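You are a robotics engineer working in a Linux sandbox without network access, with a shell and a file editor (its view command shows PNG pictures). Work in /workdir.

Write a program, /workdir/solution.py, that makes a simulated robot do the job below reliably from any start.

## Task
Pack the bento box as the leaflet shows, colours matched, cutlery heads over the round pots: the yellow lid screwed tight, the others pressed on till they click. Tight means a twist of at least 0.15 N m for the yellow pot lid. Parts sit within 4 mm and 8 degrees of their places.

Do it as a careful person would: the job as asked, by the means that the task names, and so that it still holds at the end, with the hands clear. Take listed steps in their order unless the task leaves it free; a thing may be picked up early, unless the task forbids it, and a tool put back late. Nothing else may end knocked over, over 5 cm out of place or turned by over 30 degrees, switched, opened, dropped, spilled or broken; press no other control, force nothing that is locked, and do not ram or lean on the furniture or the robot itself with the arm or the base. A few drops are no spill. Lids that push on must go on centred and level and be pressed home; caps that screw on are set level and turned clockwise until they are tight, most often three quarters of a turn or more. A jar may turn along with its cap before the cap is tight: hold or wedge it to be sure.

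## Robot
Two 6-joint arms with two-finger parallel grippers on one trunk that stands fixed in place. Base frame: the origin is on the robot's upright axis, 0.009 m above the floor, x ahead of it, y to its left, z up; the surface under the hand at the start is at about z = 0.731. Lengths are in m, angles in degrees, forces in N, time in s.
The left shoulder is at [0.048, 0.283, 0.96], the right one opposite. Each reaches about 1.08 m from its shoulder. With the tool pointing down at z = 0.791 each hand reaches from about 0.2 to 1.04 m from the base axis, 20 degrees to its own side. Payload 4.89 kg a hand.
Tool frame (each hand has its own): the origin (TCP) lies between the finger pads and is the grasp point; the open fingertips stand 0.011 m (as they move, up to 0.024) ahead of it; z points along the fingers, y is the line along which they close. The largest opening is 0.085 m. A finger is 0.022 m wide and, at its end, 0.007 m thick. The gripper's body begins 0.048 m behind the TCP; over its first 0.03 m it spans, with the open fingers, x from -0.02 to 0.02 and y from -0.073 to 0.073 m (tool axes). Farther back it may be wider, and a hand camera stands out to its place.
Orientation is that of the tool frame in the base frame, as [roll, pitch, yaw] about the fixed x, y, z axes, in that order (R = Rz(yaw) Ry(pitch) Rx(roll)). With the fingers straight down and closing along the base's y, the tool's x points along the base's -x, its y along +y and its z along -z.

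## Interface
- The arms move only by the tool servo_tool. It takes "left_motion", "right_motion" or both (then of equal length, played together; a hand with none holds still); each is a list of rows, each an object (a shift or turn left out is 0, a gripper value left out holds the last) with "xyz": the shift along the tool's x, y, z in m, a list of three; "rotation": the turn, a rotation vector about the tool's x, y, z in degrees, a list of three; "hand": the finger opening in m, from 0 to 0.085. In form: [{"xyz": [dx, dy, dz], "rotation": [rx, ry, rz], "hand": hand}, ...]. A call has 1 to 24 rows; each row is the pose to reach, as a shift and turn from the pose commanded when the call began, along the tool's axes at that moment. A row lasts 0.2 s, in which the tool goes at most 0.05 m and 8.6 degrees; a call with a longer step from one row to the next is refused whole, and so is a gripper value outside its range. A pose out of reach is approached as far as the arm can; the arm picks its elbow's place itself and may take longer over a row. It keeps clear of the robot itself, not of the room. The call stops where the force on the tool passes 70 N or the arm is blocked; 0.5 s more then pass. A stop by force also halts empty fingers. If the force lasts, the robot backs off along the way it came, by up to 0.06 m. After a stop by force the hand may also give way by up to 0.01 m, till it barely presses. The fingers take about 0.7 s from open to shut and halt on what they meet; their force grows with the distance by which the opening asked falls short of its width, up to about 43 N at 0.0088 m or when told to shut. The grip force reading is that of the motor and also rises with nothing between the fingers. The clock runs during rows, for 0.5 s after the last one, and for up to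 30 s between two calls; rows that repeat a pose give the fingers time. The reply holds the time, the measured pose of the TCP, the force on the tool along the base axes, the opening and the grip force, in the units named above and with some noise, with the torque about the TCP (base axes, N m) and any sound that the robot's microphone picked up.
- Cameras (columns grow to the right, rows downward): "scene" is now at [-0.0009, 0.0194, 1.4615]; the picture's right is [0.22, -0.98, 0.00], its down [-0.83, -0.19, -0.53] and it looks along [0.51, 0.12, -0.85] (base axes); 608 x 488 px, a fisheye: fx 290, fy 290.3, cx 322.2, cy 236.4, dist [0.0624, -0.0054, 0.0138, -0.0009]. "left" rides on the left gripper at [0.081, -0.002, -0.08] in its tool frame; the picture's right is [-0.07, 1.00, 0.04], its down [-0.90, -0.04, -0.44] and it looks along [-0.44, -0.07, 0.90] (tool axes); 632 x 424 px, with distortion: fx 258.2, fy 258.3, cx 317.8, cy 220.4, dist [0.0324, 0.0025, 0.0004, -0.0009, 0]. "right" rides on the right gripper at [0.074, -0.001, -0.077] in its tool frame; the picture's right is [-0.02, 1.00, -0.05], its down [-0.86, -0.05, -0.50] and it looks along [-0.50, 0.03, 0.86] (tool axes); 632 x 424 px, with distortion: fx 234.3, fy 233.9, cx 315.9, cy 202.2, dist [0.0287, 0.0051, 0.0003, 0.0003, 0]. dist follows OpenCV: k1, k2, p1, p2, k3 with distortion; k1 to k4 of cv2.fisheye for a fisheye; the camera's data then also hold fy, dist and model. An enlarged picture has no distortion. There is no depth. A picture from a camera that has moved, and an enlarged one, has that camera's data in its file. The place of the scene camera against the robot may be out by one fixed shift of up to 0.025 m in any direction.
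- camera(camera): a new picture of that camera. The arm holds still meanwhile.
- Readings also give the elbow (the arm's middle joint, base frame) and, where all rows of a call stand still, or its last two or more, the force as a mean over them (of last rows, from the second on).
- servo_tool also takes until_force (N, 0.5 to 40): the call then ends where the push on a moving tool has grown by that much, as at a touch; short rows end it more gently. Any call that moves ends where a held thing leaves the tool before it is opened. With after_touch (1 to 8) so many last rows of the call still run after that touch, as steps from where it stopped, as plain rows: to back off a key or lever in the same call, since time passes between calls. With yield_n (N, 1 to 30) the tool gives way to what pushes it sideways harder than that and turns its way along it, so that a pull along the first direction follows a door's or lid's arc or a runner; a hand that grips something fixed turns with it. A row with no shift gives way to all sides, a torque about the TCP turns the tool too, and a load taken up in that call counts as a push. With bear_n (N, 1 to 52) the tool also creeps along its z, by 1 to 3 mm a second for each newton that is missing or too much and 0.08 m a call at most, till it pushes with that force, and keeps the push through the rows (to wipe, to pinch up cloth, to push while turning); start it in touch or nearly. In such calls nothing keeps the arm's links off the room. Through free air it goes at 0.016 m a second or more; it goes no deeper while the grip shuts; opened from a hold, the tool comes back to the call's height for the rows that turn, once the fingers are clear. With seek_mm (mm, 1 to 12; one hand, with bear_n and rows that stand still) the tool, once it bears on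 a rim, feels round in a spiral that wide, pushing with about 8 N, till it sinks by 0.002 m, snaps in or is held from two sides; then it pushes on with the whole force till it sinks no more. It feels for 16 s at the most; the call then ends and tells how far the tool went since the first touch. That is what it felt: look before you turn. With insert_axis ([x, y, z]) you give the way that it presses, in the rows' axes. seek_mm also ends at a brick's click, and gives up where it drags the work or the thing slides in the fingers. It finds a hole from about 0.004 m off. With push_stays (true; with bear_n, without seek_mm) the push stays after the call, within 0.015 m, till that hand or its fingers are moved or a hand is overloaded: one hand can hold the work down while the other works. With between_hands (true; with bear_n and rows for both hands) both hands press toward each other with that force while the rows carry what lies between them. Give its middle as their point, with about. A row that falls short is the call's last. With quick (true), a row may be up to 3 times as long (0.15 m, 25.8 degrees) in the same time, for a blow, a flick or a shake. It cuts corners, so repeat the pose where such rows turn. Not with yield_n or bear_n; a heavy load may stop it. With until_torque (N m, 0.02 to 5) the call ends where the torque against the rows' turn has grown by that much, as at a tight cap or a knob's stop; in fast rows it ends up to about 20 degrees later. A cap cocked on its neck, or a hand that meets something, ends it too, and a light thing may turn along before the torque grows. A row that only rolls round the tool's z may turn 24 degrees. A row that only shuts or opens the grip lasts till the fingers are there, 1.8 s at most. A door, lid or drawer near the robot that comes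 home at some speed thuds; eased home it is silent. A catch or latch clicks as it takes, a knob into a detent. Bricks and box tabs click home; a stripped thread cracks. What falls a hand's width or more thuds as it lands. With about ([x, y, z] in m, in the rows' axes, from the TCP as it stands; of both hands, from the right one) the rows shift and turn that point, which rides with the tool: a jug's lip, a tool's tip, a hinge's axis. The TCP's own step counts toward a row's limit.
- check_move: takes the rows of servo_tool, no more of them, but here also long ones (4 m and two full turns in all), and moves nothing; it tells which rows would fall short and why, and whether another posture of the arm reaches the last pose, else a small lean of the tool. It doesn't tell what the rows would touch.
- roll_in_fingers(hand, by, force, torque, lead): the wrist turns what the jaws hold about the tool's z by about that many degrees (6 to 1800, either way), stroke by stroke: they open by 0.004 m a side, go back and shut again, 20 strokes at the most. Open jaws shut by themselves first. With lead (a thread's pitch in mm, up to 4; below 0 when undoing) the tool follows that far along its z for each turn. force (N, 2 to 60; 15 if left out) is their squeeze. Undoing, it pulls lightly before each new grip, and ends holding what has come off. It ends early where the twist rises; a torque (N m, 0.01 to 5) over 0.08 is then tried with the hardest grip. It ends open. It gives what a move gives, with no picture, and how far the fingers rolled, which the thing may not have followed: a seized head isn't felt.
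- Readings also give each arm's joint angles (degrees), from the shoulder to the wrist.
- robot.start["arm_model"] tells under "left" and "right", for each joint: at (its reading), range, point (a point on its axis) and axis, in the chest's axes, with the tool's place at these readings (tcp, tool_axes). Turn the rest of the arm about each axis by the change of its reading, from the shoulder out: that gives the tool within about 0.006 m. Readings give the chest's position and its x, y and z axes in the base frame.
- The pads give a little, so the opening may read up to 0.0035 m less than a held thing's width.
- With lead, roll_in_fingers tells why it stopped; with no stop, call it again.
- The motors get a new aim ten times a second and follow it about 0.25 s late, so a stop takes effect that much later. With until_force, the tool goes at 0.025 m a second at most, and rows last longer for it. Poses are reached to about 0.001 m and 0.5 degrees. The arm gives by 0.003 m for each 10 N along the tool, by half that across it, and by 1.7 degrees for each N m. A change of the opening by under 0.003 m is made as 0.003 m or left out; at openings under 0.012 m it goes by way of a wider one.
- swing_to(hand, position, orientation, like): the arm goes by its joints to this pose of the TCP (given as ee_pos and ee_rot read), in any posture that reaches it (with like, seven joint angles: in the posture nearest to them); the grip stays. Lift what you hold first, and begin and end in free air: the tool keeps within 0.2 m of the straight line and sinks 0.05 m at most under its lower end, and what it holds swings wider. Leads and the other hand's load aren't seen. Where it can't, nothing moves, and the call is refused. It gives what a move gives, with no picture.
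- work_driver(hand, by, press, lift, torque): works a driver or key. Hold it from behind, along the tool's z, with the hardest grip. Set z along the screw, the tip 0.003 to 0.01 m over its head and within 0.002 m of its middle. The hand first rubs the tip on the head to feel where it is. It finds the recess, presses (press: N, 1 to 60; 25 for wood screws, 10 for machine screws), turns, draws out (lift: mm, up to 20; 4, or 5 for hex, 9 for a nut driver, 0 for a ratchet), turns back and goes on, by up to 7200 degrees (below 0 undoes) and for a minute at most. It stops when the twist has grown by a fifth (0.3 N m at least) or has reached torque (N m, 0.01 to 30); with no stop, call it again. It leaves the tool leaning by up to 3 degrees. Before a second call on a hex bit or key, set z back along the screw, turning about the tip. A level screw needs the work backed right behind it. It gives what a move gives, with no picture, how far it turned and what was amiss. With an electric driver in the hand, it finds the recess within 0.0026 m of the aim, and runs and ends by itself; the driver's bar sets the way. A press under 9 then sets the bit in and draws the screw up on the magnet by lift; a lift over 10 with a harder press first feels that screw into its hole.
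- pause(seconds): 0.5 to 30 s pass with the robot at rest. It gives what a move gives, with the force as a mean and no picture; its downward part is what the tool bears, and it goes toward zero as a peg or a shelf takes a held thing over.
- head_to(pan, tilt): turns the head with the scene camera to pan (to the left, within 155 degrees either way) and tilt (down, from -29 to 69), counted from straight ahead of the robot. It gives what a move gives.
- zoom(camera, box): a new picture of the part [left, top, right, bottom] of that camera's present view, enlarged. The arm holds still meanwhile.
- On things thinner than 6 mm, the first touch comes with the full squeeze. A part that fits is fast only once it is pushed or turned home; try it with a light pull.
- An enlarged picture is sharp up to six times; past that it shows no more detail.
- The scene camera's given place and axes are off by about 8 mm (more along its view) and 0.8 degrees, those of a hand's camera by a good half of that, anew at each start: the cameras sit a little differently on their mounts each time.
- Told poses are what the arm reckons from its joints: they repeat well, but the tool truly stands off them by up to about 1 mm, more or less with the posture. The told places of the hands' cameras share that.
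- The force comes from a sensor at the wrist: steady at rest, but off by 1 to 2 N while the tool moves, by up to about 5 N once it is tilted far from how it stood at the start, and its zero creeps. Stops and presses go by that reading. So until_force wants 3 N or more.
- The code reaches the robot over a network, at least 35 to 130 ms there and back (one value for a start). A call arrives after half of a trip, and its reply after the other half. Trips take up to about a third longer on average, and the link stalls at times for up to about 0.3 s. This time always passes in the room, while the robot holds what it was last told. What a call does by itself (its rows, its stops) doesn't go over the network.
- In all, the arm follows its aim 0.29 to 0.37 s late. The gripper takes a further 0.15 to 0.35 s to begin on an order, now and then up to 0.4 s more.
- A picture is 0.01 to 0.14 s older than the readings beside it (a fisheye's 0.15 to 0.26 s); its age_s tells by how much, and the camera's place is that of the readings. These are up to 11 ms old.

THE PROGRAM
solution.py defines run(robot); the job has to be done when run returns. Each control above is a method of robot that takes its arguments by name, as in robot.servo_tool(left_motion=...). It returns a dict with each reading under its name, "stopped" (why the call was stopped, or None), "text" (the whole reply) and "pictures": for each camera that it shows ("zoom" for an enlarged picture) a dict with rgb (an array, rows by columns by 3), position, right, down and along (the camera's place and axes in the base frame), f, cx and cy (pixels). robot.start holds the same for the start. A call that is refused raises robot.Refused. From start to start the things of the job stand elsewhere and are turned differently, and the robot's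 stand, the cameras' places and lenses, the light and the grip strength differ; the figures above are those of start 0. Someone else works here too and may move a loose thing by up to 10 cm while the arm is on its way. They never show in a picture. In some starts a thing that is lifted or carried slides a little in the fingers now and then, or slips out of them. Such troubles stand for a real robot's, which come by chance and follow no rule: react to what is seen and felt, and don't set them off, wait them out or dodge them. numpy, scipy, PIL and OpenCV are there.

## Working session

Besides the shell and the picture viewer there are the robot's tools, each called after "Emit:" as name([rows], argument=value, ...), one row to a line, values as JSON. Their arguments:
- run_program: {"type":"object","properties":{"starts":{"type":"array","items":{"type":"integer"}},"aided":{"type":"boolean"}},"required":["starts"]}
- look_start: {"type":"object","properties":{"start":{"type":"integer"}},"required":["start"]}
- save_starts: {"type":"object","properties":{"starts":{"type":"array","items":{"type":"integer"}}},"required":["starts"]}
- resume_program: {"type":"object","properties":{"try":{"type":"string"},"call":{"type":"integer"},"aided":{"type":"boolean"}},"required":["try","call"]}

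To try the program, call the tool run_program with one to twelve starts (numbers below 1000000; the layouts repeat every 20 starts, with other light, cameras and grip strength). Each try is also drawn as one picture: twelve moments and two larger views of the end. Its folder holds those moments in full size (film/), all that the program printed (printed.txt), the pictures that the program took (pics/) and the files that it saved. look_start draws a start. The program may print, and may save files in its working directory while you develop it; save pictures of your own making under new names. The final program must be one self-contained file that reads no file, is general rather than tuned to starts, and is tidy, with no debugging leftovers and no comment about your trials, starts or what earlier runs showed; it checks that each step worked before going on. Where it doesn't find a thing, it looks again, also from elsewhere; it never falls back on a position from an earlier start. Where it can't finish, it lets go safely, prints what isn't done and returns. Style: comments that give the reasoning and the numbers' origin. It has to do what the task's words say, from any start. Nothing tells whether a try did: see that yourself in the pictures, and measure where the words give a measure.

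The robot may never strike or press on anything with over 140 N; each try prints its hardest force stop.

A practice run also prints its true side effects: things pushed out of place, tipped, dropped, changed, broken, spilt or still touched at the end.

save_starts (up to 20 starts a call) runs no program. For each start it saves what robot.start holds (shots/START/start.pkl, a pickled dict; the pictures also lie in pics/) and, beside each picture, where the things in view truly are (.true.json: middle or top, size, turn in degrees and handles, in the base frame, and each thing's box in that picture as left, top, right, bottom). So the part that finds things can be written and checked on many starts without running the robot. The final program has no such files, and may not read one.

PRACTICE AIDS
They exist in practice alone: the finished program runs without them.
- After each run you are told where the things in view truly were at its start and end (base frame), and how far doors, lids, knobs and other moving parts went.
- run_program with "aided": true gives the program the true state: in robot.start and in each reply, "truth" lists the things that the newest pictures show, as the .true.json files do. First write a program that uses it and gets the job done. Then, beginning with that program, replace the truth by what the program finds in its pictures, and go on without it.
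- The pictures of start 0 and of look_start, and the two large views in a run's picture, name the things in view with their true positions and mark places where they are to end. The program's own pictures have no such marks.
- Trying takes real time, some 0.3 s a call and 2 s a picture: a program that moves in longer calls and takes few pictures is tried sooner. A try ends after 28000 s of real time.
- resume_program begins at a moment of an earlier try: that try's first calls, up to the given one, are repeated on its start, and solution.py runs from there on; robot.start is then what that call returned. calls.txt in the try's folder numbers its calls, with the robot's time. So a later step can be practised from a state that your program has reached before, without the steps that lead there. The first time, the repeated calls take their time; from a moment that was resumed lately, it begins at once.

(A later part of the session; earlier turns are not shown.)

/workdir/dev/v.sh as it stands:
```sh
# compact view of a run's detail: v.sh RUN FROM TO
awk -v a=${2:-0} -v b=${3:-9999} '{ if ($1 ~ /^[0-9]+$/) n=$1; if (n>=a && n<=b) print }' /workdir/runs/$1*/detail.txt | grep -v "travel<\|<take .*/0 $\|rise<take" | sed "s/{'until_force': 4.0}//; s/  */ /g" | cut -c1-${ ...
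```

```bash
cd /workdir && sh dev/v.sh 013 | grep -v "search\|fit take\|move<press\|fingers<press\|move<inspect\|move<sight\|move<set_in\|find_box"
```

```text
== approach red lid [502.2 -357.1 731.0] -0.0 merit 8.6 room 41.9
233 r fingers<take 2 p [501.8 -357.7 755.2] [179.7 0.0 -179.8] F [-0.4 0.0 0.5] T [0.02 -0.01 0.02] w 55.2/43 
 239 fit sight salsa pot 1.00 d [0.4 0.3 -0.4] [0.0 0.0 -0.0] at [549.3 -41.5 734.9] -0.7
 240 fit held red lid 0.98 d [-0.1 0.5 -0.2] [-0.0 0.0 -0.0] at [594.4 -42.2 816.3] -0.9
 240 fit held red lid 0.96 d [1.0 0.5 -1.5] [-0.0 -0.1 -0.0] at [595.4 -42.2 815.0] -0.9
242 r feel<set_in 10 p [549.5 -41.8 803.4] [-179.8 -0.2 179.1] F [-0.4 -0.7 0.1] T [0.10 -0.02 0.03] w 55.2/43 
243 r feel<set_in 11 p [549.8 -41.6 792.1] [-179.9 -0.1 179.2] F [-0.7 -0.8 1.3] T [0.11 -0.06 0.02] w 55.2/43 stopped in row 11 
== set_in red lid short 1.5
244 r fingers<let_go 2 p [549.8 -41.6 792.1] [-179.9 -0.1 179.2] F [-0.3 -0.5 0.3] T [0.07 -0.04 0.02] w 59.1/0 
245 r move<rise<let_go 5 p [549.7 -41.7 807.0] [-179.9 -0.1 179.2] F [-0.5 0.0 -0.8] T [0.00 -0.08 -0.01] w 59.1/0 
246 r move<rise<let_go 4 p [549.6 -41.7 850.0] [180.0 0.1 179.2] F [-0.1 -1.2 -0.3] T [0.17 0.01 -0.01] w 59.1/0 
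249 r feel<press_home 8 p [549.2 -41.8 814.6] [180.0 0.1 179.2] F [-0.2 -1.0 0.6] T [0.13 -0.03 0.02] w 14.0/0 
250 r feel<press_home 11 p [549.3 -41.7 804.2] [180.0 0.0 179.2] F [-0.5 -0.5 1.4] T [0.04 -0.06 0.02] w 14.0/0 stopped in row 10 
251 r bear<press_home 8 {'bear_n': 15} p [549.4 -41.5 803.7] [180.0 0.3 179.2] F [-1.2 -1.6 14.3] T [0.01 0.00 0.02] w 14.0/0 
252 r bear<press_home 8 {'bear_n': 30} p [549.7 -41.1 802.4] [-179.9 0.2 179.2] F [-7.2 -4.4 31.0] T [-0.12 0.15 0.02] w 14.8/3 heard: snap
253 r move<rise<press_home 5 p [549.3 -41.7 836.9] [180.0 0.1 179.2] F [-0.8 -0.9 -1.2] T [0.13 -0.12 0.00] w 14.0/0 
 258 fit inspect red lid 1.00 d [0.4 0.4 0.5] [0.3 0.1 -0.0] at [549.7 -41.2 766.8] -0.7
 258 fit inspect red lid 1.00 d [0.5 0.4 0.0] [0.0 0.0 -0.0] at [549.8 -41.3 766.3] -0.7
==== state 258 left [['green lid', 'brown lid', 'yellow lid']] cpu 1
== approach yellow lid [539.6 -462.4 731.1] -0.0 merit 8.6 room 118.8
267 r fingers<take 2 p [539.2 -462.1 756.6] [180.0 0.0 -179.9] F [-0.1 -0.3 0.9] T [0.06 -0.01 0.03] w 46.8/42 
 273 fit sight dressing pot 1.00 d [-0.0 0.1 -0.0] [0.0 0.0 0.0] at [459.7 -40.8 735.2] -0.7
 274 fit held yellow lid 1.00 d [-0.0 0.0 -0.1] [-0.0 0.1 0.0] at [504.5 -40.9 817.0] -1.0
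 274 fit held yellow lid 0.97 d [0.1 0.0 -0.3] [-0.0 2.0 0.0] at [504.7 -40.9 816.8] -1.0
277 r feel<set_in 10 p [460.5 -40.6 804.7] [179.9 0.0 14.3] F [-0.2 0.2 -0.1] T [-0.03 0.00 0.01] w 46.8/43 
278 r feel<set_in 11 p [460.4 -40.5 796.8] [179.9 -0.1 14.3] F [-0.5 -0.1 0.3] T [0.01 -0.06 0.02] w 46.8/43 stopped in row 8 (
== set_in yellow lid short 4.6
279 r bear<screw_on 8 {'bear_n': 10} p [460.5 -40.5 796.7] [179.9 -0.1 14.3] F [-1.7 -1.5 8.4] T [0.05 0.04 0.03] w 46.8/43 
280 r screw_on 6 {'bear_n': 25, 'until_torque': 0.25} p [461.0 -40.3 796.1] [-179.9 -0.2 -15.2] F [-2.6 -3.9 22.8] T [0.00 0.13 0.05] w 46.8/42 
281 r screw_on 6 {'bear_n': 25, 'until_torque': 0.25} p [460.7 -40.3 795.2] [179.9 0.0 -45.3] F [-2.4 -4.1 22.9] T [0.06 0.11 0.06] w 46.8/42 
282 r screw_on 6 {'bear_n': 25, 'until_torque': 0.25} p [460.8 -40.3 793.8] [179.9 0.0 -75.3] F [-5.1 -4.6 22.8] T [-0.02 0.11 0.07] w 46.8/43 
283 r screw_on 6 {'bear_n': 25, 'until_torque': 0.25} p [460.6 -40.0 792.0] [179.8 0.3 -105.1] F [-4.8 -3.3 20.4] T [-0.02 0.07 0.05] w 46.5/42 
284 r screw_on 6 {'bear_n': 25, 'until_torque': 0.25} p [460.4 -39.7 791.2] [179.7 0.2 -135.4] F [-4.6 -0.4 24.7] T [-0.09 -0.09 0.06] w 46.5/42 
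285 r screw_on 6 {'bear_n': 25, 'until_torque': 0.25} p [460.6 -39.6 790.6] [179.7 0.1 -165.5] F [-4.0 -1.3 24.9] T [0.00 -0.08 0.04] w 46.5/43 
286 r screw_on 6 {'bear_n': 25, 'until_torque': 0.25} p [460.7 -39.6 790.1] [179.7 -0.1 164.6] F [-3.5 -0.1 20.8] T [-0.13 -0.07 0.06] w 46.5/42 
287 r screw_on 6 {'bear_n': 25, 'until_torque': 0.25} p [460.7 -39.4 789.7] [179.8 -0.2 134.9] F [-2.9 -0.8 23.1] T [-0.04 -0.01 0.06] w 46.5/43 
288 r screw_on 6 {'bear_n': 25, 'until_torque': 0.25} p [460.7 -39.4 789.3] [179.9 -0.3 104.6] F [-2.6 0.0 21.3] T [-0.08 0.06 0.05] w 46.5/42 
289 r screw_on 6 {'bear_n': 25, 'until_torque': 0.25} p [461.2 -39.4 789.1] [-179.9 -0.3 74.9] F [-4.4 -1.8 27.1] T [0.04 -0.02 0.04] w 46.5/43 
290 r screw_on 6 {'bear_n': 25, 'until_torque': 0.25} p [461.3 -39.4 788.7] [-179.9 -0.3 44.7] F [-2.7 -1.2 23.7] T [0.04 0.13 0.07] w 46.5/43 
291 r relax<let_go 3 p [460.6 -40.0 788.8] [-179.9 -0.3 44.5] F [2.1 0.5 6.6] T [0.13 0.03 0.02] w 46.5/42 
292 r fingers<let_go 2 p [460.4 -40.1 788.8] [-179.9 -0.2 44.5] F [0.4 -0.5 -0.2] T [0.09 0.06 0.03] w 50.1/0 
293 r move<rise<let_go 5 p [459.7 -40.9 800.6] [-179.9 -0.2 44.5] F [-0.6 -0.7 -0.2] T [0.10 -0.08 -0.01] w 50.4/0 
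294 r move<rise<let_go 5 p [459.8 -40.9 850.5] [-179.9 -0.2 44.5] F [-1.0 -0.4 -0.2] T [0.04 -0.12 0.00] w 50.4/0 
 299 fit inspect yellow lid 1.00 d [-0.7 0.1 1.6] [-0.0 0.0 0.0] at [460.2 -39.8 768.2] -0.8
 299 fit inspect yellow lid 1.00 d [-0.5 0.1 0.0] [0.0 0.0 -0.0] at [460.3 -39.8 766.6] -0.8
==== state 299 left [['green lid', 'brown lid']] cpu 2
== approach brown lid [716.8 -442.7 731.1] -0.8 merit 8.6 room 130.6
308 r fingers<take 2 p [716.6 -442.6 756.3] [179.9 0.1 179.4] F [-0.1 0.4 1.2] T [-0.02 -0.09 0.03] w 57.7/42 
 314 fit sight mince tub 1.00 d [0.6 -0.1 -0.2] [0.0 0.0 -0.2] at [461.8 82.6 735.1] -90.8
 315 fit held brown lid 0.86 d [-0.1 0.1 -0.1] [-0.0 0.1 -0.1] at [462.1 127.9 815.3] 89.3
 315 fit held brown lid 0.86 d [-0.1 0.1 -0.1] [-0.0 0.3 -0.1] at [462.2 127.9 815.4] 89.3
317 r feel<set_in 10 p [462.2 83.1 804.7] [-179.9 -0.1 -90.6] F [0.0 -0.4 0.3] T [0.06 0.01 0.01] w 57.7/43 
318 r feel<set_in 11 p [462.4 83.0 793.3] [179.9 0.0 -90.6] F [-0.6 -0.4 1.2] T [0.13 -0.05 0.03] w 57.7/43 stopped in row 11 
== set_in brown lid short 1.5
319 r fingers<let_go 2 p [462.2 82.1 793.8] [180.0 0.0 -90.5] F [-2.8 0.3 1.0] T [0.01 -0.09 0.04] w 60.8/0 
320 r move<rise<let_go 5 p [462.4 82.0 808.4] [179.9 0.0 -90.6] F [-0.4 -0.3 -0.9] T [0.04 -0.04 0.00] w 60.8/0 
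321 r move<rise<let_go 4 p [462.2 81.9 849.7] [180.0 0.0 -90.6] F [-0.4 -0.3 -0.8] T [0.04 -0.03 -0.02] w 60.8/0 
324 r feel<press_home 8 p [462.3 82.9 814.9] [179.9 -0.1 -90.6] F [-0.7 -0.1 0.2] T [0.01 -0.10 0.02] w 14.0/0 
325 r feel<press_home 11 p [462.1 83.1 804.1] [180.0 0.0 -90.6] F [-0.5 -0.2 0.9] T [0.01 -0.08 0.03] w 14.0/0 stopped in row 10 
326 r bear<press_home 8 {'bear_n': 15} p [462.5 83.0 802.3] [180.0 0.0 -90.6] F [-2.8 -3.2 15.4] T [-0.01 0.03 0.04] w 14.0/1 heard: snap
327 r move<rise<press_home 5 p [461.6 82.7 843.1] [179.9 -0.1 -90.6] F [-0.9 -0.3 -0.6] T [0.03 -0.11 -0.01] w 14.0/0 
 332 fit inspect brown lid 0.97 d [-0.4 0.1 -1.2] [-1.6 1.1 -0.4] at [460.1 82.5 765.3] -91.1
 332 fit inspect brown lid 1.00 d [-0.2 0.3 0.0] [0.0 0.0 -0.4] at [460.2 82.2 766.5] -91.1
==== state 332 left [['green lid']] cpu 2
== approach green lid [473.5 -159.8 730.8] 71.4 merit 8.3 room 9.9
341 r fingers<take 2 p [473.6 -159.5 756.1] [-179.9 0.0 -108.5] F [-0.5 0.2 0.8] T [0.05 -0.13 0.00] w 57.7/43 
 347 fit sight lettuce tub 1.00 d [0.6 -0.2 -0.1] [0.0 0.0 -0.0] at [549.2 81.0 735.1] -90.7
 348 fit held green lid 0.88 d [-0.1 0.1 -0.1] [-0.0 0.0 -0.1] at [549.5 126.4 816.7] 89.1
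 348 fit held green lid 0.88 d [-0.3 0.1 0.2] [-0.0 0.2 -0.1] at [549.5 126.2 817.0] 89.1
350 r feel<set_in 10 p [549.9 81.2 804.8] [179.9 0.0 -90.8] F [-0.4 -0.2 -0.4] T [0.03 -0.04 0.02] w 57.7/43 
351 r feel<set_in 11 p [549.3 81.5 793.0] [-180.0 0.0 -90.8] F [-0.7 0.6 0.1] T [-0.01 -0.12 0.00] w 57.7/42 stopped in row 11 
== set_in green lid short 1.1
352 r fingers<let_go 2 p [549.3 81.4 793.0] [-180.0 0.0 -90.8] F [-0.2 -0.1 -0.9] T [-0.04 -0.05 -0.01] w 60.5/0 
353 r move<rise<let_go 5 p [549.6 81.5 808.1] [-180.0 0.0 -90.8] F [-0.6 -0.1 -0.4] T [0.03 -0.05 0.01] w 60.8/0 
354 r move<rise<let_go 4 p [549.1 81.3 849.9] [-180.0 0.0 -90.8] F [-0.8 0.0 -0.6] T [0.00 -0.09 -0.01] w 60.8/0 
357 r feel<press_home 8 p [549.2 81.0 814.2] [-180.0 0.0 -90.8] F [-0.3 -0.1 0.2] T [0.01 -0.04 0.04] w 14.3/0 
358 r feel<press_home 11 p [549.5 81.2 803.9] [-180.0 0.0 -90.8] F [-0.6 -0.3 1.0] T [0.06 -0.10 0.01] w 14.3/0 stopped in row 11 
359 r bear<press_home 8 {'bear_n': 15} p [550.0 81.5 803.2] [-179.8 0.1 -90.8] F [-1.0 -1.5 14.7] T [0.08 -0.03 0.01] w 14.3/0 
360 r bear<press_home 8 {'bear_n': 30} p [550.2 81.2 802.1] [-179.8 0.1 -90.8] F [-3.6 -4.3 29.9] T [-0.15 0.13 0.03] w 14.8/2 heard: snap
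361 r move<rise<press_home 5 p [548.9 81.0 836.1] [-180.0 0.0 -90.8] F [-0.5 -0.2 -0.3] T [0.03 -0.05 0.00] w 14.3/0 
 366 fit inspect green lid 1.00 d [-0.8 0.3 -0.4] [-0.4 -1.4 0.9] at [551.7 82.0 766.1] -90.1
 366 fit inspect green lid 1.00 d [-0.7 0.3 0.0] [0.0 0.0 1.0] at [551.7 82.0 766.5] -90.1
==== state 366 left [['cutlery rest']] cpu 3
== approach cutlery rest [557.4 434.2 730.6] -11.1 merit 8.6 room 16.2
376 l fingers<take 2 p [556.9 434.1 752.7] [179.9 -0.3 168.9] F [0.2 -0.3 -0.1] T [0.06 0.00 0.01] w 56.3/42 
 381 fit held cutlery rest 0.98 d [0.1 0.3 -0.1] [-0.0 -0.1 0.1] at [506.8 55.2 817.4] -91.0
 381 fit held cutlery rest 0.99 d [0.4 0.3 -0.4] [-0.0 -0.4 0.1] at [506.8 55.0 817.2] -91.0
383 l feel<set_in 3 p [505.7 22.3 831.0] [179.9 0.0 89.0] F [0.2 0.1 -0.8] T [-0.02 0.00 -0.01] w 56.3/42 
384 l feel<set_in 21 p [505.7 21.6 802.6] [179.8 -0.2 89.0] F [0.4 -0.3 0.6] T [0.14 0.03 0.01] w 56.3/43 stopped in row 21 
== set_in cutlery rest short -0.9
385 l fingers<let_go 2 p [505.7 21.6 802.7] [179.8 -0.2 89.0] F [0.6 -0.3 -0.1] T [0.04 0.05 0.01] w 59.6/0 
386 l move<rise<let_go 5 p [505.4 22.1 817.9] [179.8 -0.2 89.0] F [0.5 -0.3 -0.9] T [0.04 0.04 0.00] w 59.6/0 
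387 l move<rise<let_go 4 p [505.4 22.3 849.5] [179.8 -0.2 89.0] F [0.2 -0.3 -0.7] T [0.03 0.01 -0.01] w 59.6/0 
 393 fit inspect cutlery rest 0.98 d [-1.2 -0.2 -1.4] [-0.2 0.2 0.0] at [505.3 21.9 780.0] -91.0
 393 fit inspect cutlery rest 0.93 d [-0.2 -0.1 0.0] [0.0 0.0 0.0] at [505.3 20.9 781.3] -91.0
==== state 393 left [['spoon', 'fork']] cpu 3
== approach spoon [427.9 262.6 730.7] -76.6 merit 8.2 room 26.5
403 l fingers<take 2 p [425.1 272.4 758.0] [-179.8 -0.4 103.3] F [0.4 -0.1 -0.3] T [0.03 0.04 0.01] w 12.3/43 
 409 fit sight cutlery rest 0.97 d [0.0 -0.2 -0.1] [0.0 0.0 0.0] at [505.4 21.5 781.2] -91.0
 410 fit held spoon 0.80 d [-0.2 -0.1 -0.2] [0.0 0.1 -0.0] at [492.1 57.3 816.9] -91.0
 410 fit held spoon 0.93 d [-2.9 -0.2 2.9] [0.0 1.1 0.0] at [492.0 60.0 819.9] -91.0
412 l feel<set_in 5 p [491.2 29.5 824.4] [179.8 1.2 88.9] F [0.2 -0.1 0.0] T [0.00 -0.01 0.03] w 12.3/43 
413 l feel<set_in 9 p [491.3 29.2 817.3] [179.8 0.7 89.0] F [0.3 -0.7 0.7] T [0.12 -0.01 -0.01] w 12.3/43 stopped in row 8 (
414 l bear<set_in 8 {'bear_n': 8, 'seek_mm': 2.5} p [490.8 32.0 816.0] [179.8 1.0 90.1] F [-0.7 -1.7 6.2] T [0.10 0.07 0.04] w 12.3/43 the left tool went since the first touch: [-0.0006, 0.0027, -0.0013]
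 419 fit sight cutlery rest 1.00 d [-0.0 -0.2 -0.2] [0.0 0.0 -0.2] at [505.3 18.7 781.0] -90.6
 420 fit held spoon 0.53 d [-0.3 0.5 -0.4] [0.0 0.2 -0.1] at [491.7 54.0 815.7] -90.6
 420 fit held spoon 0.72 d [-2.6 0.4 1.0] [0.0 -1.5 -0.1] at [491.7 56.3 817.1] -90.7
422 l feel<set_in 5 p [491.0 23.7 823.1] [179.8 -0.1 89.4] F [0.6 -0.4 0.1] T [0.06 0.06 0.01] w 12.3/43 
423 l feel<set_in 9 p [490.8 23.6 820.9] [179.9 -0.1 89.4] F [0.3 0.4 0.8] T [-0.06 0.01 0.03] w 12.3/43 stopped in row 5 (
424 l bear<set_in 8 {'bear_n': 8, 'seek_mm': 2.5} p [493.3 21.7 815.6] [179.9 0.4 90.1] F [0.4 3.3 6.6] T [0.06 0.00 0.14] w 12.3/43 the left tool went since the first touch: [0.0021, -0.0018, -0.0038]
 429 fit sight cutlery rest 0.97 d [-0.0 0.9 -0.2] [0.0 0.0 0.3] at [506.6 14.1 780.8] -90.2
 430 fit held spoon 0.67 d [0.3 -0.3 -0.1] [-0.0 0.0 0.1] at [491.2 49.3 817.4] -90.8
 430 fit held spoon 0.86 d [0.8 -0.2 -2.3] [0.0 0.5 0.1] at [491.3 48.8 815.1] -90.8
432 l feel<set_in 5 p [491.7 19.7 825.1] [-180.0 0.4 89.7] F [0.2 -0.4 -0.1] T [0.05 0.01 0.02] w 12.3/43 
433 l feel<set_in 9 p [491.7 20.2 817.1] [-180.0 0.5 89.6] F [0.2 0.9 0.8] T [-0.06 -0.03 0.02] w 12.3/43 stopped in row 9 (
434 l bear<set_in 8 {'bear_n': 8, 'seek_mm': 2.5} p [494.2 20.9 815.5] [-179.9 0.4 90.3] F [-3.8 2.3 7.5] T [0.02 -0.02 -0.13] w 12.3/43 the left tool went since the first touch: [0.0018, 0.0012, -0.0008]
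== set_in spoon short 0.7
435 l relax<let_go 3 p [494.2 20.0 815.7] [-179.9 0.4 89.4] F [0.0 -0.2 2.5] T [0.04 0.02 0.06] w 12.3/42 
436 l fingers<let_go 2 p [494.2 20.0 814.8] [-179.9 0.2 89.4] F [0.1 0.0 -0.4] T [0.00 0.00 0.01] w 15.1/0 
437 l move<rise<let_go 5 p [494.4 20.0 829.7] [-179.9 0.2 89.4] F [0.0 0.0 -0.9] T [0.02 -0.02 -0.01] w 15.1/0 
438 l move<rise<let_go 3 p [494.5 20.0 849.5] [-179.9 0.2 89.4] F [0.2 0.1 -0.8] T [0.00 0.01 -0.01] w 15.1/0 
 444 fit inspect spoon 0.96 d [1.7 1.1 -1.3] [0.0 1.9 -0.3] at [493.8 7.5 787.9] -90.4
 444 fit inspect spoon 0.82 d [1.8 1.1 0.0] [0.0 0.0 -0.3] at [493.8 7.4 789.2] -90.4
==== state 444 left [['fork']] cpu 4
== approach fork [344.8 496.8 730.9] -89.4 merit 8.1 room 129.7
454 l fingers<take 2 p [344.4 507.5 758.0] [180.0 0.1 90.7] F [0.2 -0.1 -0.3] T [0.00 0.02 0.00] w 12.3/42 
 460 fit sight cutlery rest 0.69 d [0.0 0.6 -0.1] [0.0 0.0 -0.4] at [508.5 9.5 780.8] -90.5
 461 fit held fork 0.94 d [-0.2 0.2 -0.1] [0.0 0.0 0.0] at [523.0 45.4 816.3] -90.3
 461 fit held fork 0.93 d [-0.5 0.2 -1.3] [0.0 -0.7 0.0] at [523.1 45.6 815.1] -90.3
463 l feel<set_in 5 p [523.8 20.4 826.4] [-179.8 0.0 89.2] F [0.4 0.1 0.0] T [0.00 0.03 0.02] w 12.3/42 
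464 l feel<set_in 9 p [523.8 20.0 822.0] [180.0 -0.6 89.2] F [-0.4 -0.3 1.0] T [0.06 -0.02 0.01] w 12.3/42 stopped in row 7 (
465 l bear<set_in 8 {'bear_n': 8, 'seek_mm': 2.5} p [523.0 22.4 816.2] [-179.3 0.9 88.9] F [-2.2 1.8 7.5] T [0.04 -0.02 0.23] w 12.3/43 the left tool went since the first touch: [-0.0005, 0.0023, -0.005]
== set_in fork short -0.2
466 l relax<let_go 3 p [523.0 22.4 816.3] [-179.4 0.9 88.9] F [0.3 0.2 2.6] T [0.00 -0.06 0.05] w 12.3/43 
467 l fingers<let_go 2 p [523.5 22.8 814.9] [-179.4 0.9 88.9] F [0.3 -0.1 -0.4] T [0.02 0.02 0.00] w 15.1/0 
468 l move<rise<let_go 5 p [523.6 22.7 830.0] [-179.4 0.9 88.9] F [0.3 0.0 -1.0] T [-0.01 0.02 0.01] w 15.1/0 
469 l move<rise<let_go 3 p [523.7 22.4 850.2] [-179.4 0.9 88.9] F [-0.1 -0.1 -0.8] T [0.01 -0.03 -0.02] w 15.1/0 
 475 fit inspect fork 0.93 d [-2.8 0.5 -1.8] [-0.1 0.9 0.0] at [522.2 11.8 787.4] -91.0
 475 fit inspect fork 0.95 d [-2.0 0.6 0.0] [0.0 0.0 0.1] at [522.3 11.1 789.1] -91.0
==== state 475 left [['box lid']] cpu 4
== approach box lid [598.2 269.2 730.2] 2.9 merit 8.6 room 64.5
484 l fingers<take 2 p [598.8 269.3 774.7] [179.9 0.2 -177.0] F [-0.2 0.4 0.2] T [-0.16 -0.38 0.06] w 16.8/43 
 489 fit held box lid 0.62 d [0.0 0.3 -0.1] [-0.1 0.0 -0.1] at [459.1 -25.4 816.9] 88.7
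 489 fit held box lid 0.68 d [1.7 0.4 -0.3] [-0.1 0.2 -0.0] at [459.1 -23.7 816.7] 88.8
491 l feel<set_in 2 p [506.7 9.0 854.8] [179.9 -0.1 -91.3] F [0.0 0.2 -1.7] T [-0.03 -0.05 -0.01] w 16.8/43 
492 l feel<set_in 10 p [506.7 8.8 842.8] [179.9 0.2 -91.2] F [0.5 0.6 -0.2] T [0.01 0.07 0.02] w 16.8/42 stopped in row 10 
== set_in box lid short -0.1
493 l fingers<let_go 2 p [506.7 8.8 842.8] [179.9 0.2 -91.2] F [0.1 0.2 -0.2] T [-0.02 -0.02 0.01] w 19.6/0 
494 l move<rise<let_go 5 p [506.9 8.9 857.7] [179.9 0.2 -91.2] F [-0.1 0.1 -0.8] T [-0.02 -0.03 0.00] w 19.6/0 
495 l move<rise<let_go 3 p [507.0 8.8 877.7] [179.9 0.2 -91.2] F [0.1 0.2 -1.0] T [-0.01 -0.02 0.00] w 19.6/0 
498 l feel<press_home 2 p [505.7 9.9 870.9] [179.9 0.2 -91.2] F [0.4 -0.1 -0.5] T [0.02 0.03 0.02] w 0.0/35 
499 l feel<press_home 11 p [505.8 9.5 860.8] [179.9 0.2 -91.2] F [0.5 0.0 0.9] T [0.01 0.01 0.01] w 0.0/33 stopped in row 10 
500 l bear<press_home 8 {'bear_n': 15} p [506.0 9.4 860.6] [180.0 0.1 -91.1] F [-2.3 2.4 14.0] T [0.03 0.07 0.02] w 0.0/33 
501 l bear<press_home 8 {'bear_n': 30} p [505.7 9.7 859.5] [-179.8 0.1 -91.1] F [-6.1 5.3 29.5] T [0.09 0.18 0.01] w 0.0/33 heard: snap
502 l move<rise<press_home 4 p [505.9 9.8 876.5] [-179.9 0.1 -91.1] F [0.3 0.0 -0.9] T [0.00 0.01 -0.01] w 0.0/34 
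 505 fit inspect box lid 0.96 d [1.1 0.7 -0.8] [0.1 0.3 -0.1] at [506.7 8.6 797.3] -91.1
 505 fit inspect box lid 0.94 d [1.1 0.7 0.0] [0.0 0.0 0.0] at [506.7 8.5 798.0] -91.0
==== state 505 left [] cpu 5
```

```bash
cd /workdir; wc -l src/*.py dev/*.py; cat src/a_shapes.py
```

```text
   336 src/a_shapes.py
   259 src/b_vision.py
   156 src/c_hands.py
   190 src/d_scene.py
   334 src/e_job.py
    41 dev/base0.py
    45 dev/base1.py
    24 dev/colors.py
    34 dev/dims.py
     6 dev/ed.py
     9 dev/leaf.py
    64 dev/m1.py
    20 dev/m2.py
    57 dev/m3.py
    16 dev/m4.py
    54 dev/m5.py
    13 dev/m6.py
    30 dev/off.py
    14 dev/show.py
    11 dev/t1.py
    13 dev/t2.py
     7 dev/t3.py
    99 dev/tail.py
    21 dev/tail_survey.py
    14 dev/x1.py
  1867 total
"""Pack the bento box in the leaflet's order.

All parts share one scale factor, so each is described once, in nominal millimetres.  The hand
cameras are calibrated on the box, which also gives that factor and the table's height.  A part
is found by its colours, and its outline is then fitted to the picture's edges.  The fits leave
about 0.7 mm of play, so the held part and its place are both measured again, by the same camera,
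just before it goes in.  Every step is checked by depth, sound or picture.
"""
import re
from itertools import product

import cv2
import numpy as np
from scipy.ndimage import gaussian_filter1d
from scipy.optimize import least_squares
from scipy.spatial.transform import Rotation

MM = 0.001
UP = np.array([0.0, 0.0, 1.0])


class Setback(Exception):
    """A step did not work out; it may be tried again."""


# ------------------------------------------------------------------------------------ poses

def pose_of(position=(0, 0, 0), yaw=0.0):
    """A level frame as a 4 x 4 matrix."""
    return twist(position, (0, 0, np.radians(yaw)))


def twist(shift, turn):
    pose = np.eye(4)
    pose[:3, :3] = cv2.Rodrigues(np.array(turn, float))[0]
    pose[:3, 3] = shift
    return pose


def raised(pose, height):
    return pose_of((0, 0, height)) @ pose


def apply(pose, points):
    return np.asarray(points) @ pose[:3, :3].T + pose[:3, 3]


def unit(vectors):
    return vectors / (np.linalg.norm(vectors, axis=-1, keepdims=True) + 1e-12)


def wrap(angle, period=360.0):
    return (angle + period / 2) % period - period / 2


def yaw_of(pose):
    """Heading of a frame, taken from its y axis so that it also serves a downward tool."""
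    return np.degrees(np.arctan2(-pose[0, 1], pose[1, 1]))


def tilt_of(pose):
    return np.degrees(np.arccos(np.clip(pose[2, 2], -1, 1)))


def turn_between(a, b):
    """Rotation vector from frame a to frame b, in a's axes and degrees."""
    return Rotation.from_matrix(a[:3, :3].T @ b[:3, :3]).as_rotvec(degrees=True)


def apart(a, b):
    """Level distance between two frames."""
    return np.linalg.norm(a[:2, 3] - b[:2, 3])


inverse = np.linalg.inv


# ---------------------------------------------------------------------------------- colours

def contrast(a, b):
    """Ratio of two channels; the offset keeps the grain of dark pixels down."""
    return (a - b) / (a + b + 0.06)


def tealness(r, g, b):
    return (g - r - abs(g - b)) / (g + r + 0.06)


def capped(value, knee):
    """Flatten a cue above the knee, so that a sheen on the part does not pass for its outline."""
    return np.minimum(value, knee + 0.1 * (value - knee))


def whiteness(r, g, b):
    low, high = np.minimum(np.minimum(r, g), b), np.maximum(np.maximum(r, g), b)
    return low / (high + 0.06) + 0.3 * np.log(low + 0.06)


# An outline is where its cue falls, going outward.  Only the fall counts, so a camera's colour
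# cast does not matter, and as the cues are ratios, shadows hardly do.
CUES = {
    'teal': lambda r, g, b: capped(tealness(r, g, b), 0.15),
    'dot': lambda r, g, b: -tealness(r, g, b),
    'blue': lambda r, g, b: capped(2 * contrast(b, g), 0.3),
    'green': lambda r, g, b: capped(contrast(g, np.maximum(r, b)), 0.25),
    'red': lambda r, g, b: capped(contrast(r, g), 0.45),
    'yellow': lambda r, g, b: contrast(np.minimum(r, g), b) + 0.2 * np.log(r + 0.06),
    'warm': lambda r, g, b: contrast(r, b) + contrast(r, g),
    'white': whiteness,
    'print': lambda r, g, b: -np.log(r + g + b + 0.2),
}

# Generous windows that tell the parts apart: middle hue and its half width (degrees), lowest and
# highest saturation, lowest and highest value.
COLOURS = {
    'teal': (176, 22, 0.22, 1, 0.06, 1),
    'blue': (212, 18, 0.18, 1, 0.2, 1),
    'green': (116, 24, 0.35, 1, 0.15, 1),
    'red': (2, 16, 0.45, 1, 0.2, 1),
    'yellow': (49, 13, 0.45, 1, 0.5, 1),
    'orange': (26, 13, 0.5, 1, 0.5, 1),
    'brown': (28, 13, 0.42, 1, 0.12, 0.7),
    'white': (0, 180, 0, 0.3, 0.4, 1),
    'lettuce': (92, 28, 0.25, 1, 0.15, 1),
    'mince': (24, 26, 0.15, 1, 0.04, 0.6),
    'salsa': (12, 30, 0.35, 1, 0.2, 1),
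    'dressing': (40, 15, 0.3, 1, 0.4, 1),
}


def has_colour(hsv, name):
    hue, spread, s_low, s_high, v_low, v_high = COLOURS[name]
    h, s, v = hsv[..., 0], hsv[..., 1], hsv[..., 2]
    return ((abs(wrap(h - hue)) <= spread) & (s >= s_low) & (s <= s_high)
            & (v >= v_low) & (v <= v_high))


# ----------------------------------------------------------------------------------- shapes
# Nominal millimetres, measured in calibrated pictures of the parts.  A part's origin is the
# middle of its underside, x runs along its length and z up.

def rounded(a, b, radius, centre=(0, 0), spacing=4.0):
    """Points and outward normals round a rectangle of half sizes a, b with rounded corners."""
    points, normals = [], []
    corners = np.array([(1, 1), (-1, 1), (-1, -1), (1, -1)]) * (a - radius, b - radius)
    for k, corner in enumerate(corners):
        for t in fractions(radius * np.pi / 2, min(spacing, 3.0)):
            normals.append((np.cos((k + t) * np.pi / 2), np.sin((k + t) * np.pi / 2)))
            points.append(corner + radius * np.array(normals[-1]))
        side = corners[(k + 1) % 4] - corner
        for t in fractions(np.linalg.norm(side), spacing):
            normals.append((np.cos((k + 1) * np.pi / 2), np.sin((k + 1) * np.pi / 2)))
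            points.append(corner + t * side + radius * np.array(normals[-1]))
    return np.array(points) + centre, np.array(normals)


def fractions(length, spacing):
    """Even sample places along a stretch; short ones get six so that a part's ends count."""
    count = max(6, round(length / spacing)) if length > 3.5 else 0
    return (np.arange(count) + 0.5) / max(count, 1)


def oval(a, b, centre, span=180):
    angles = np.radians(np.linspace(-span, span, 33)[1:])
    circle = np.c_[np.cos(angles), np.sin(angles)]
    return circle * (a, b) + centre, unit(circle * (b, a))


def polyline(corners, centre=(0, 0)):
    """Points and outward normals along corners that run anticlockwise."""
    corners = np.array(corners, float) + centre
    pairs = [(p + t * (q - p), unit(q - p)[::-1] * (1, -1))
             for p, q in zip(corners, corners[1:]) for t in fractions(np.linalg.norm(q - p), 5.0)]
    return tuple(np.array(column) for column in zip(*pairs))


def hollow(outline):
    return outline[0], -outline[1]


def edge_rows(cue, points, face_a, face_b, out, fillet):
    """Edge samples: place, normals of the two faces that meet there, way out, fillet, cue."""
    count = len(points)
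    vectors = [np.broadcast_to(v, (count, 3)) for v in (points, face_a, face_b, out)]
    return np.c_[np.hstack(vectors), np.full(count, fillet), np.full(count, list(CUES).index(cue))]


def rim(cue, outline, z, facing=1, fillet=0.0):
    """The edge between an upright wall and a top (facing 1) or an underside (-1)."""
    points, normals = (np.c_[v, np.zeros(len(v))] for v in outline)
    out = normals + facing * UP
    return edge_rows(cue, points + z * UP - fillet * out, normals, facing * UP, out, fillet)


def slab(cue, outline, bottom, top, fillet=0.0):
    return np.vstack([rim(cue, outline, top, 1, fillet), rim(cue, outline, bottom, -1, fillet)])


def marking(cue, outline, z):
    """A flat outline: a knife edge, which is seen from anywhere above."""
    points, normals = (np.c_[v, np.zeros(len(v))] for v in outline)
    return edge_rows(cue, points + z * UP, 0.01 * normals + UP, 0.01 * normals - UP, normals, 0)


def uprights(cue, a, b, bottom, top, fillet):
    """The four upright edges of a block."""
    heights = np.outer(bottom + (top - bottom) * fractions(top - bottom, 4.0), UP)
    return np.vstack([edge_rows(cue, heights + (i * (a - fillet), j * (b - fillet), 0),
                                (i, 0, 0), (0, j, 0), (i, j, 0), fillet)
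                      for i in (-1, 1) for j in (-1, 1)])


def patch(colour, xs, ys, z):
    """Places that have to show a colour."""
    return colour, np.array([(x, y, z) for x in xs for y in ys], float)


class Shape:
    """half: half length and half width; symmetry: the turn that changes nothing (0: any)."""

    def __init__(self, half, corner, height, symmetry, edges, patches):
        self.half, self.height, self.symmetry = np.array(half, float), height, symmetry
        self.corner, self.patches = corner, patches
        self.footprint = np.vstack([rounded(*half, corner)[0], np.array(
            [(1, 1), (-1, 1), (-1, -1), (1, -1)]) * (self.half - 0.3 * corner)])
        self.hull = np.vstack([np.c_[self.footprint, np.full(len(self.footprint), z)]
                               for z in (0, height)])
        self.rows = rows = np.vstack(edges)
        self.points, self.face_a, self.face_b, self.out = np.split(rows[:, :12], 4, axis=1)
        self.fillet, self.cue = rows[:, 12], rows[:, 13].astype(int)
        self.along = unit(np.cross(self.face_a, self.face_b))

    def without_foot(self):
        """The shape as it shows in the box, where seats and guides hide its lower edge."""
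        return Shape(self.half, self.corner, self.height, self.symmetry,
                     [self.rows[self.out[:, 2] >= 0]], self.patches)

    def outline(self, eye, every=slice(None)):
        """Edge places, their outward directions, and which of them are contours from the eye."""
        view = unit(np.asarray(eye)[..., None, :] - self.points[every])
        a, b = (view * self.face_a[every]).sum(-1), (view * self.face_b[every]).sum(-1)
        across = np.cross(self.along[every], view)
        end_on = (across ** 2).sum(-1) < 0.2 ** 2
        across = unit(across * (across * self.out[every]).sum(-1, keepdims=True))
        return self.points[every] + self.fillet[every, None] * across, across, (a * b < 0) & ~end_on


BOX_HALF, BOX_INSIDE, BOX_HEIGHT, FLOOR = (113.5, 86.5), (110.5, 83.5), 70.5, 4.0
SEATS = {'green': (-59, 43), 'brown': (-59, -43), 'red': (59, 43), 'yellow': (59, -43)}
LANES = {'fork': 14, 'spoon': -14}      # across the rest, with the heads toward +x
REST_TOP = 8.0
TINES = [(25, -6), (38, -11), (48, -11), (75, -10.3), (75, -8.3), (48, -7.2), (48, -5.0),
         (75, -4.1), (75, -2.1), (48, -1.1)]
FORK_HEAD = TINES + [(x, -y) for x, y in TINES[::-1]]


def box_shape(with_dots):
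    edges = [slab('teal', rounded(*BOX_HALF, 14.5), 0, BOX_HEIGHT)]
    if with_dots:
        edges += [marking('dot', oval(11, 11, seat), FLOOR + 0.3) for seat in SEATS.values()]
    return Shape(BOX_HALF, 14.5, BOX_HEIGHT, 360 if with_dots else 180, edges,
                 [patch('teal', (-105, 105), (-78, -40, 40, 78), BOX_HEIGHT - 3)])


def container_shape(food, a, b, corner):
    """A white cup with walls 2 mm thick that narrows by 1.5 mm a side toward its foot."""
    edges = [rim('white', rounded(a, b, corner), 38),
             rim('white', hollow(rounded(a - 2, b - 2, corner - 2)), 38),
             rim('white', rounded(a - 1.5, b - 1.5, corner - 1.5), 0, -1)]
    return Shape((a, b), corner, 38, 0 if a == b else 180, edges,
                 [patch(food, np.linspace(-a / 2, a / 2, 5), (-b / 3, 0, b / 3), 34)])


def lid_shape(colour, cue, a, b, corner):
    return Shape((a, b), corner, 11, 0 if a == b else 180,
                 [rim(cue, rounded(a, b, corner), 11, 1, 0.5),
                  rim(cue, rounded(a, b, corner), 0, -1)],
                 [patch(colour, np.linspace(-a, a, 5) * 0.6, (-0.6 * b, 0, 0.6 * b), 11)])


def cutlery_shape(head, head_z):
    return Shape((75, 12.5), 2, 9, 360,
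                 [slab('warm', polyline([(23, 6), (-75, 6), (-75, -6), (23, -6)]), 0, 9, 2),
                  marking('warm', head, head_z)],
                 [patch('orange', range(-65, 20, 12), (0,), 7),
                  patch('orange', (40, 45), (-6, 0, 6), head_z)])


def ice_pack_shape():
    """A rounded block with a pair of ribs on each side: the dividers' inner slots."""
    ribs = np.array([(x, side * y) for x in (-5.7, 5.7) for side in (-1, 1) for y in (8.5, 9.5, 10.5)])
    return Shape((81.5, 7.1), 2.5, 44, 180,
                 [slab('blue', rounded(81.5, 7.1, 2.5), 0, 44, 2.5),
                  uprights('blue', 81.5, 7.1, 3, 41, 2.5),
                  rim('blue', (ribs, np.sign(ribs) * (1, 0)), 42)],
                 [patch('blue', range(-70, 71, 20), (0,), 42)])


def divider_shape():
    sides = [polyline([(47, 2), (-47, 2)]), polyline([(-47, -2), (47, -2)])]
    ends = np.array([(i * 50.5, y) for i in (-1, 1) for y in np.linspace(-0.8, 0.8, 4)])
    return Shape((50.5, 2), 0.5, 44, 180,
                 [rim('white', side, 44, 1, 0.5) for side in sides]
                 + [slab('white', (ends, np.sign(ends) * (1, 0)), 0, 44, 4),
                    uprights('white', 50.5, 2, 4, 40, 0.5)],
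                 [patch('white', range(-40, 41, 20), (0,), z) for z in (42, 34)])


EMPTY_BOX, BOX = box_shape(True), box_shape(False)
SHAPES = {
    'ice pack': ice_pack_shape(),
    'divider': divider_shape(),
    'lettuce tub': container_shape('lettuce', 37.6, 23.9, 12),
    'mince tub': container_shape('mince', 37.6, 23.9, 12),
    'salsa pot': container_shape('salsa', 22.7, 22.7, 22.7),
    'dressing pot': container_shape('dressing', 18.8, 18.8, 18.8),
    'green lid': lid_shape('green', 'green', 41.5, 27.5, 15.6),
    'brown lid': lid_shape('brown', 'warm', 41.5, 27.5, 15.6),
    'red lid': lid_shape('red', 'red', 26.5, 26.5, 26.5),
    'yellow lid': lid_shape('yellow', 'yellow', 22.5, 22.5, 22.5),
    'cutlery rest': Shape((108, 27), 1.5, 14, 360,
                          [slab('white', rounded(108, 27, 1.5), 0, REST_TOP, 1.5),
                           marking('print', oval(24, 12.5, (51, LANES['spoon'])), REST_TOP),
                           marking('print', polyline(FORK_HEAD, (0, LANES['fork'])), REST_TOP)]
                          + [marking('print', polyline(side, (0, y)), REST_TOP)
                             for y in LANES.values()
                             for side in ([(0, 6), (-55, 6)], [(-55, -6), (0, -6)])],
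                          [patch('white', (-98, -88, 88, 98), (-17, 0, 17), REST_TOP)]),
    'spoon': cutlery_shape(oval(24, 12.5, (51, 0), 145), 9),
    'fork': cutlery_shape(polyline(FORK_HEAD), 2),
    'box lid': Shape((117.5, 90.5), 18.3, 11, 180,
                     [slab('teal', rounded(117.5, 90.5, 18.3), 0, 10.5),
                      rim('white', rounded(50, 8, 2), 34.5, 1, 2.5)],
                     [patch('teal', (-95, -70, 70, 95), (-70, 0, 70), 10.5),
                      patch('white', range(-40, 41, 20), (0,), 34)]),
}
```

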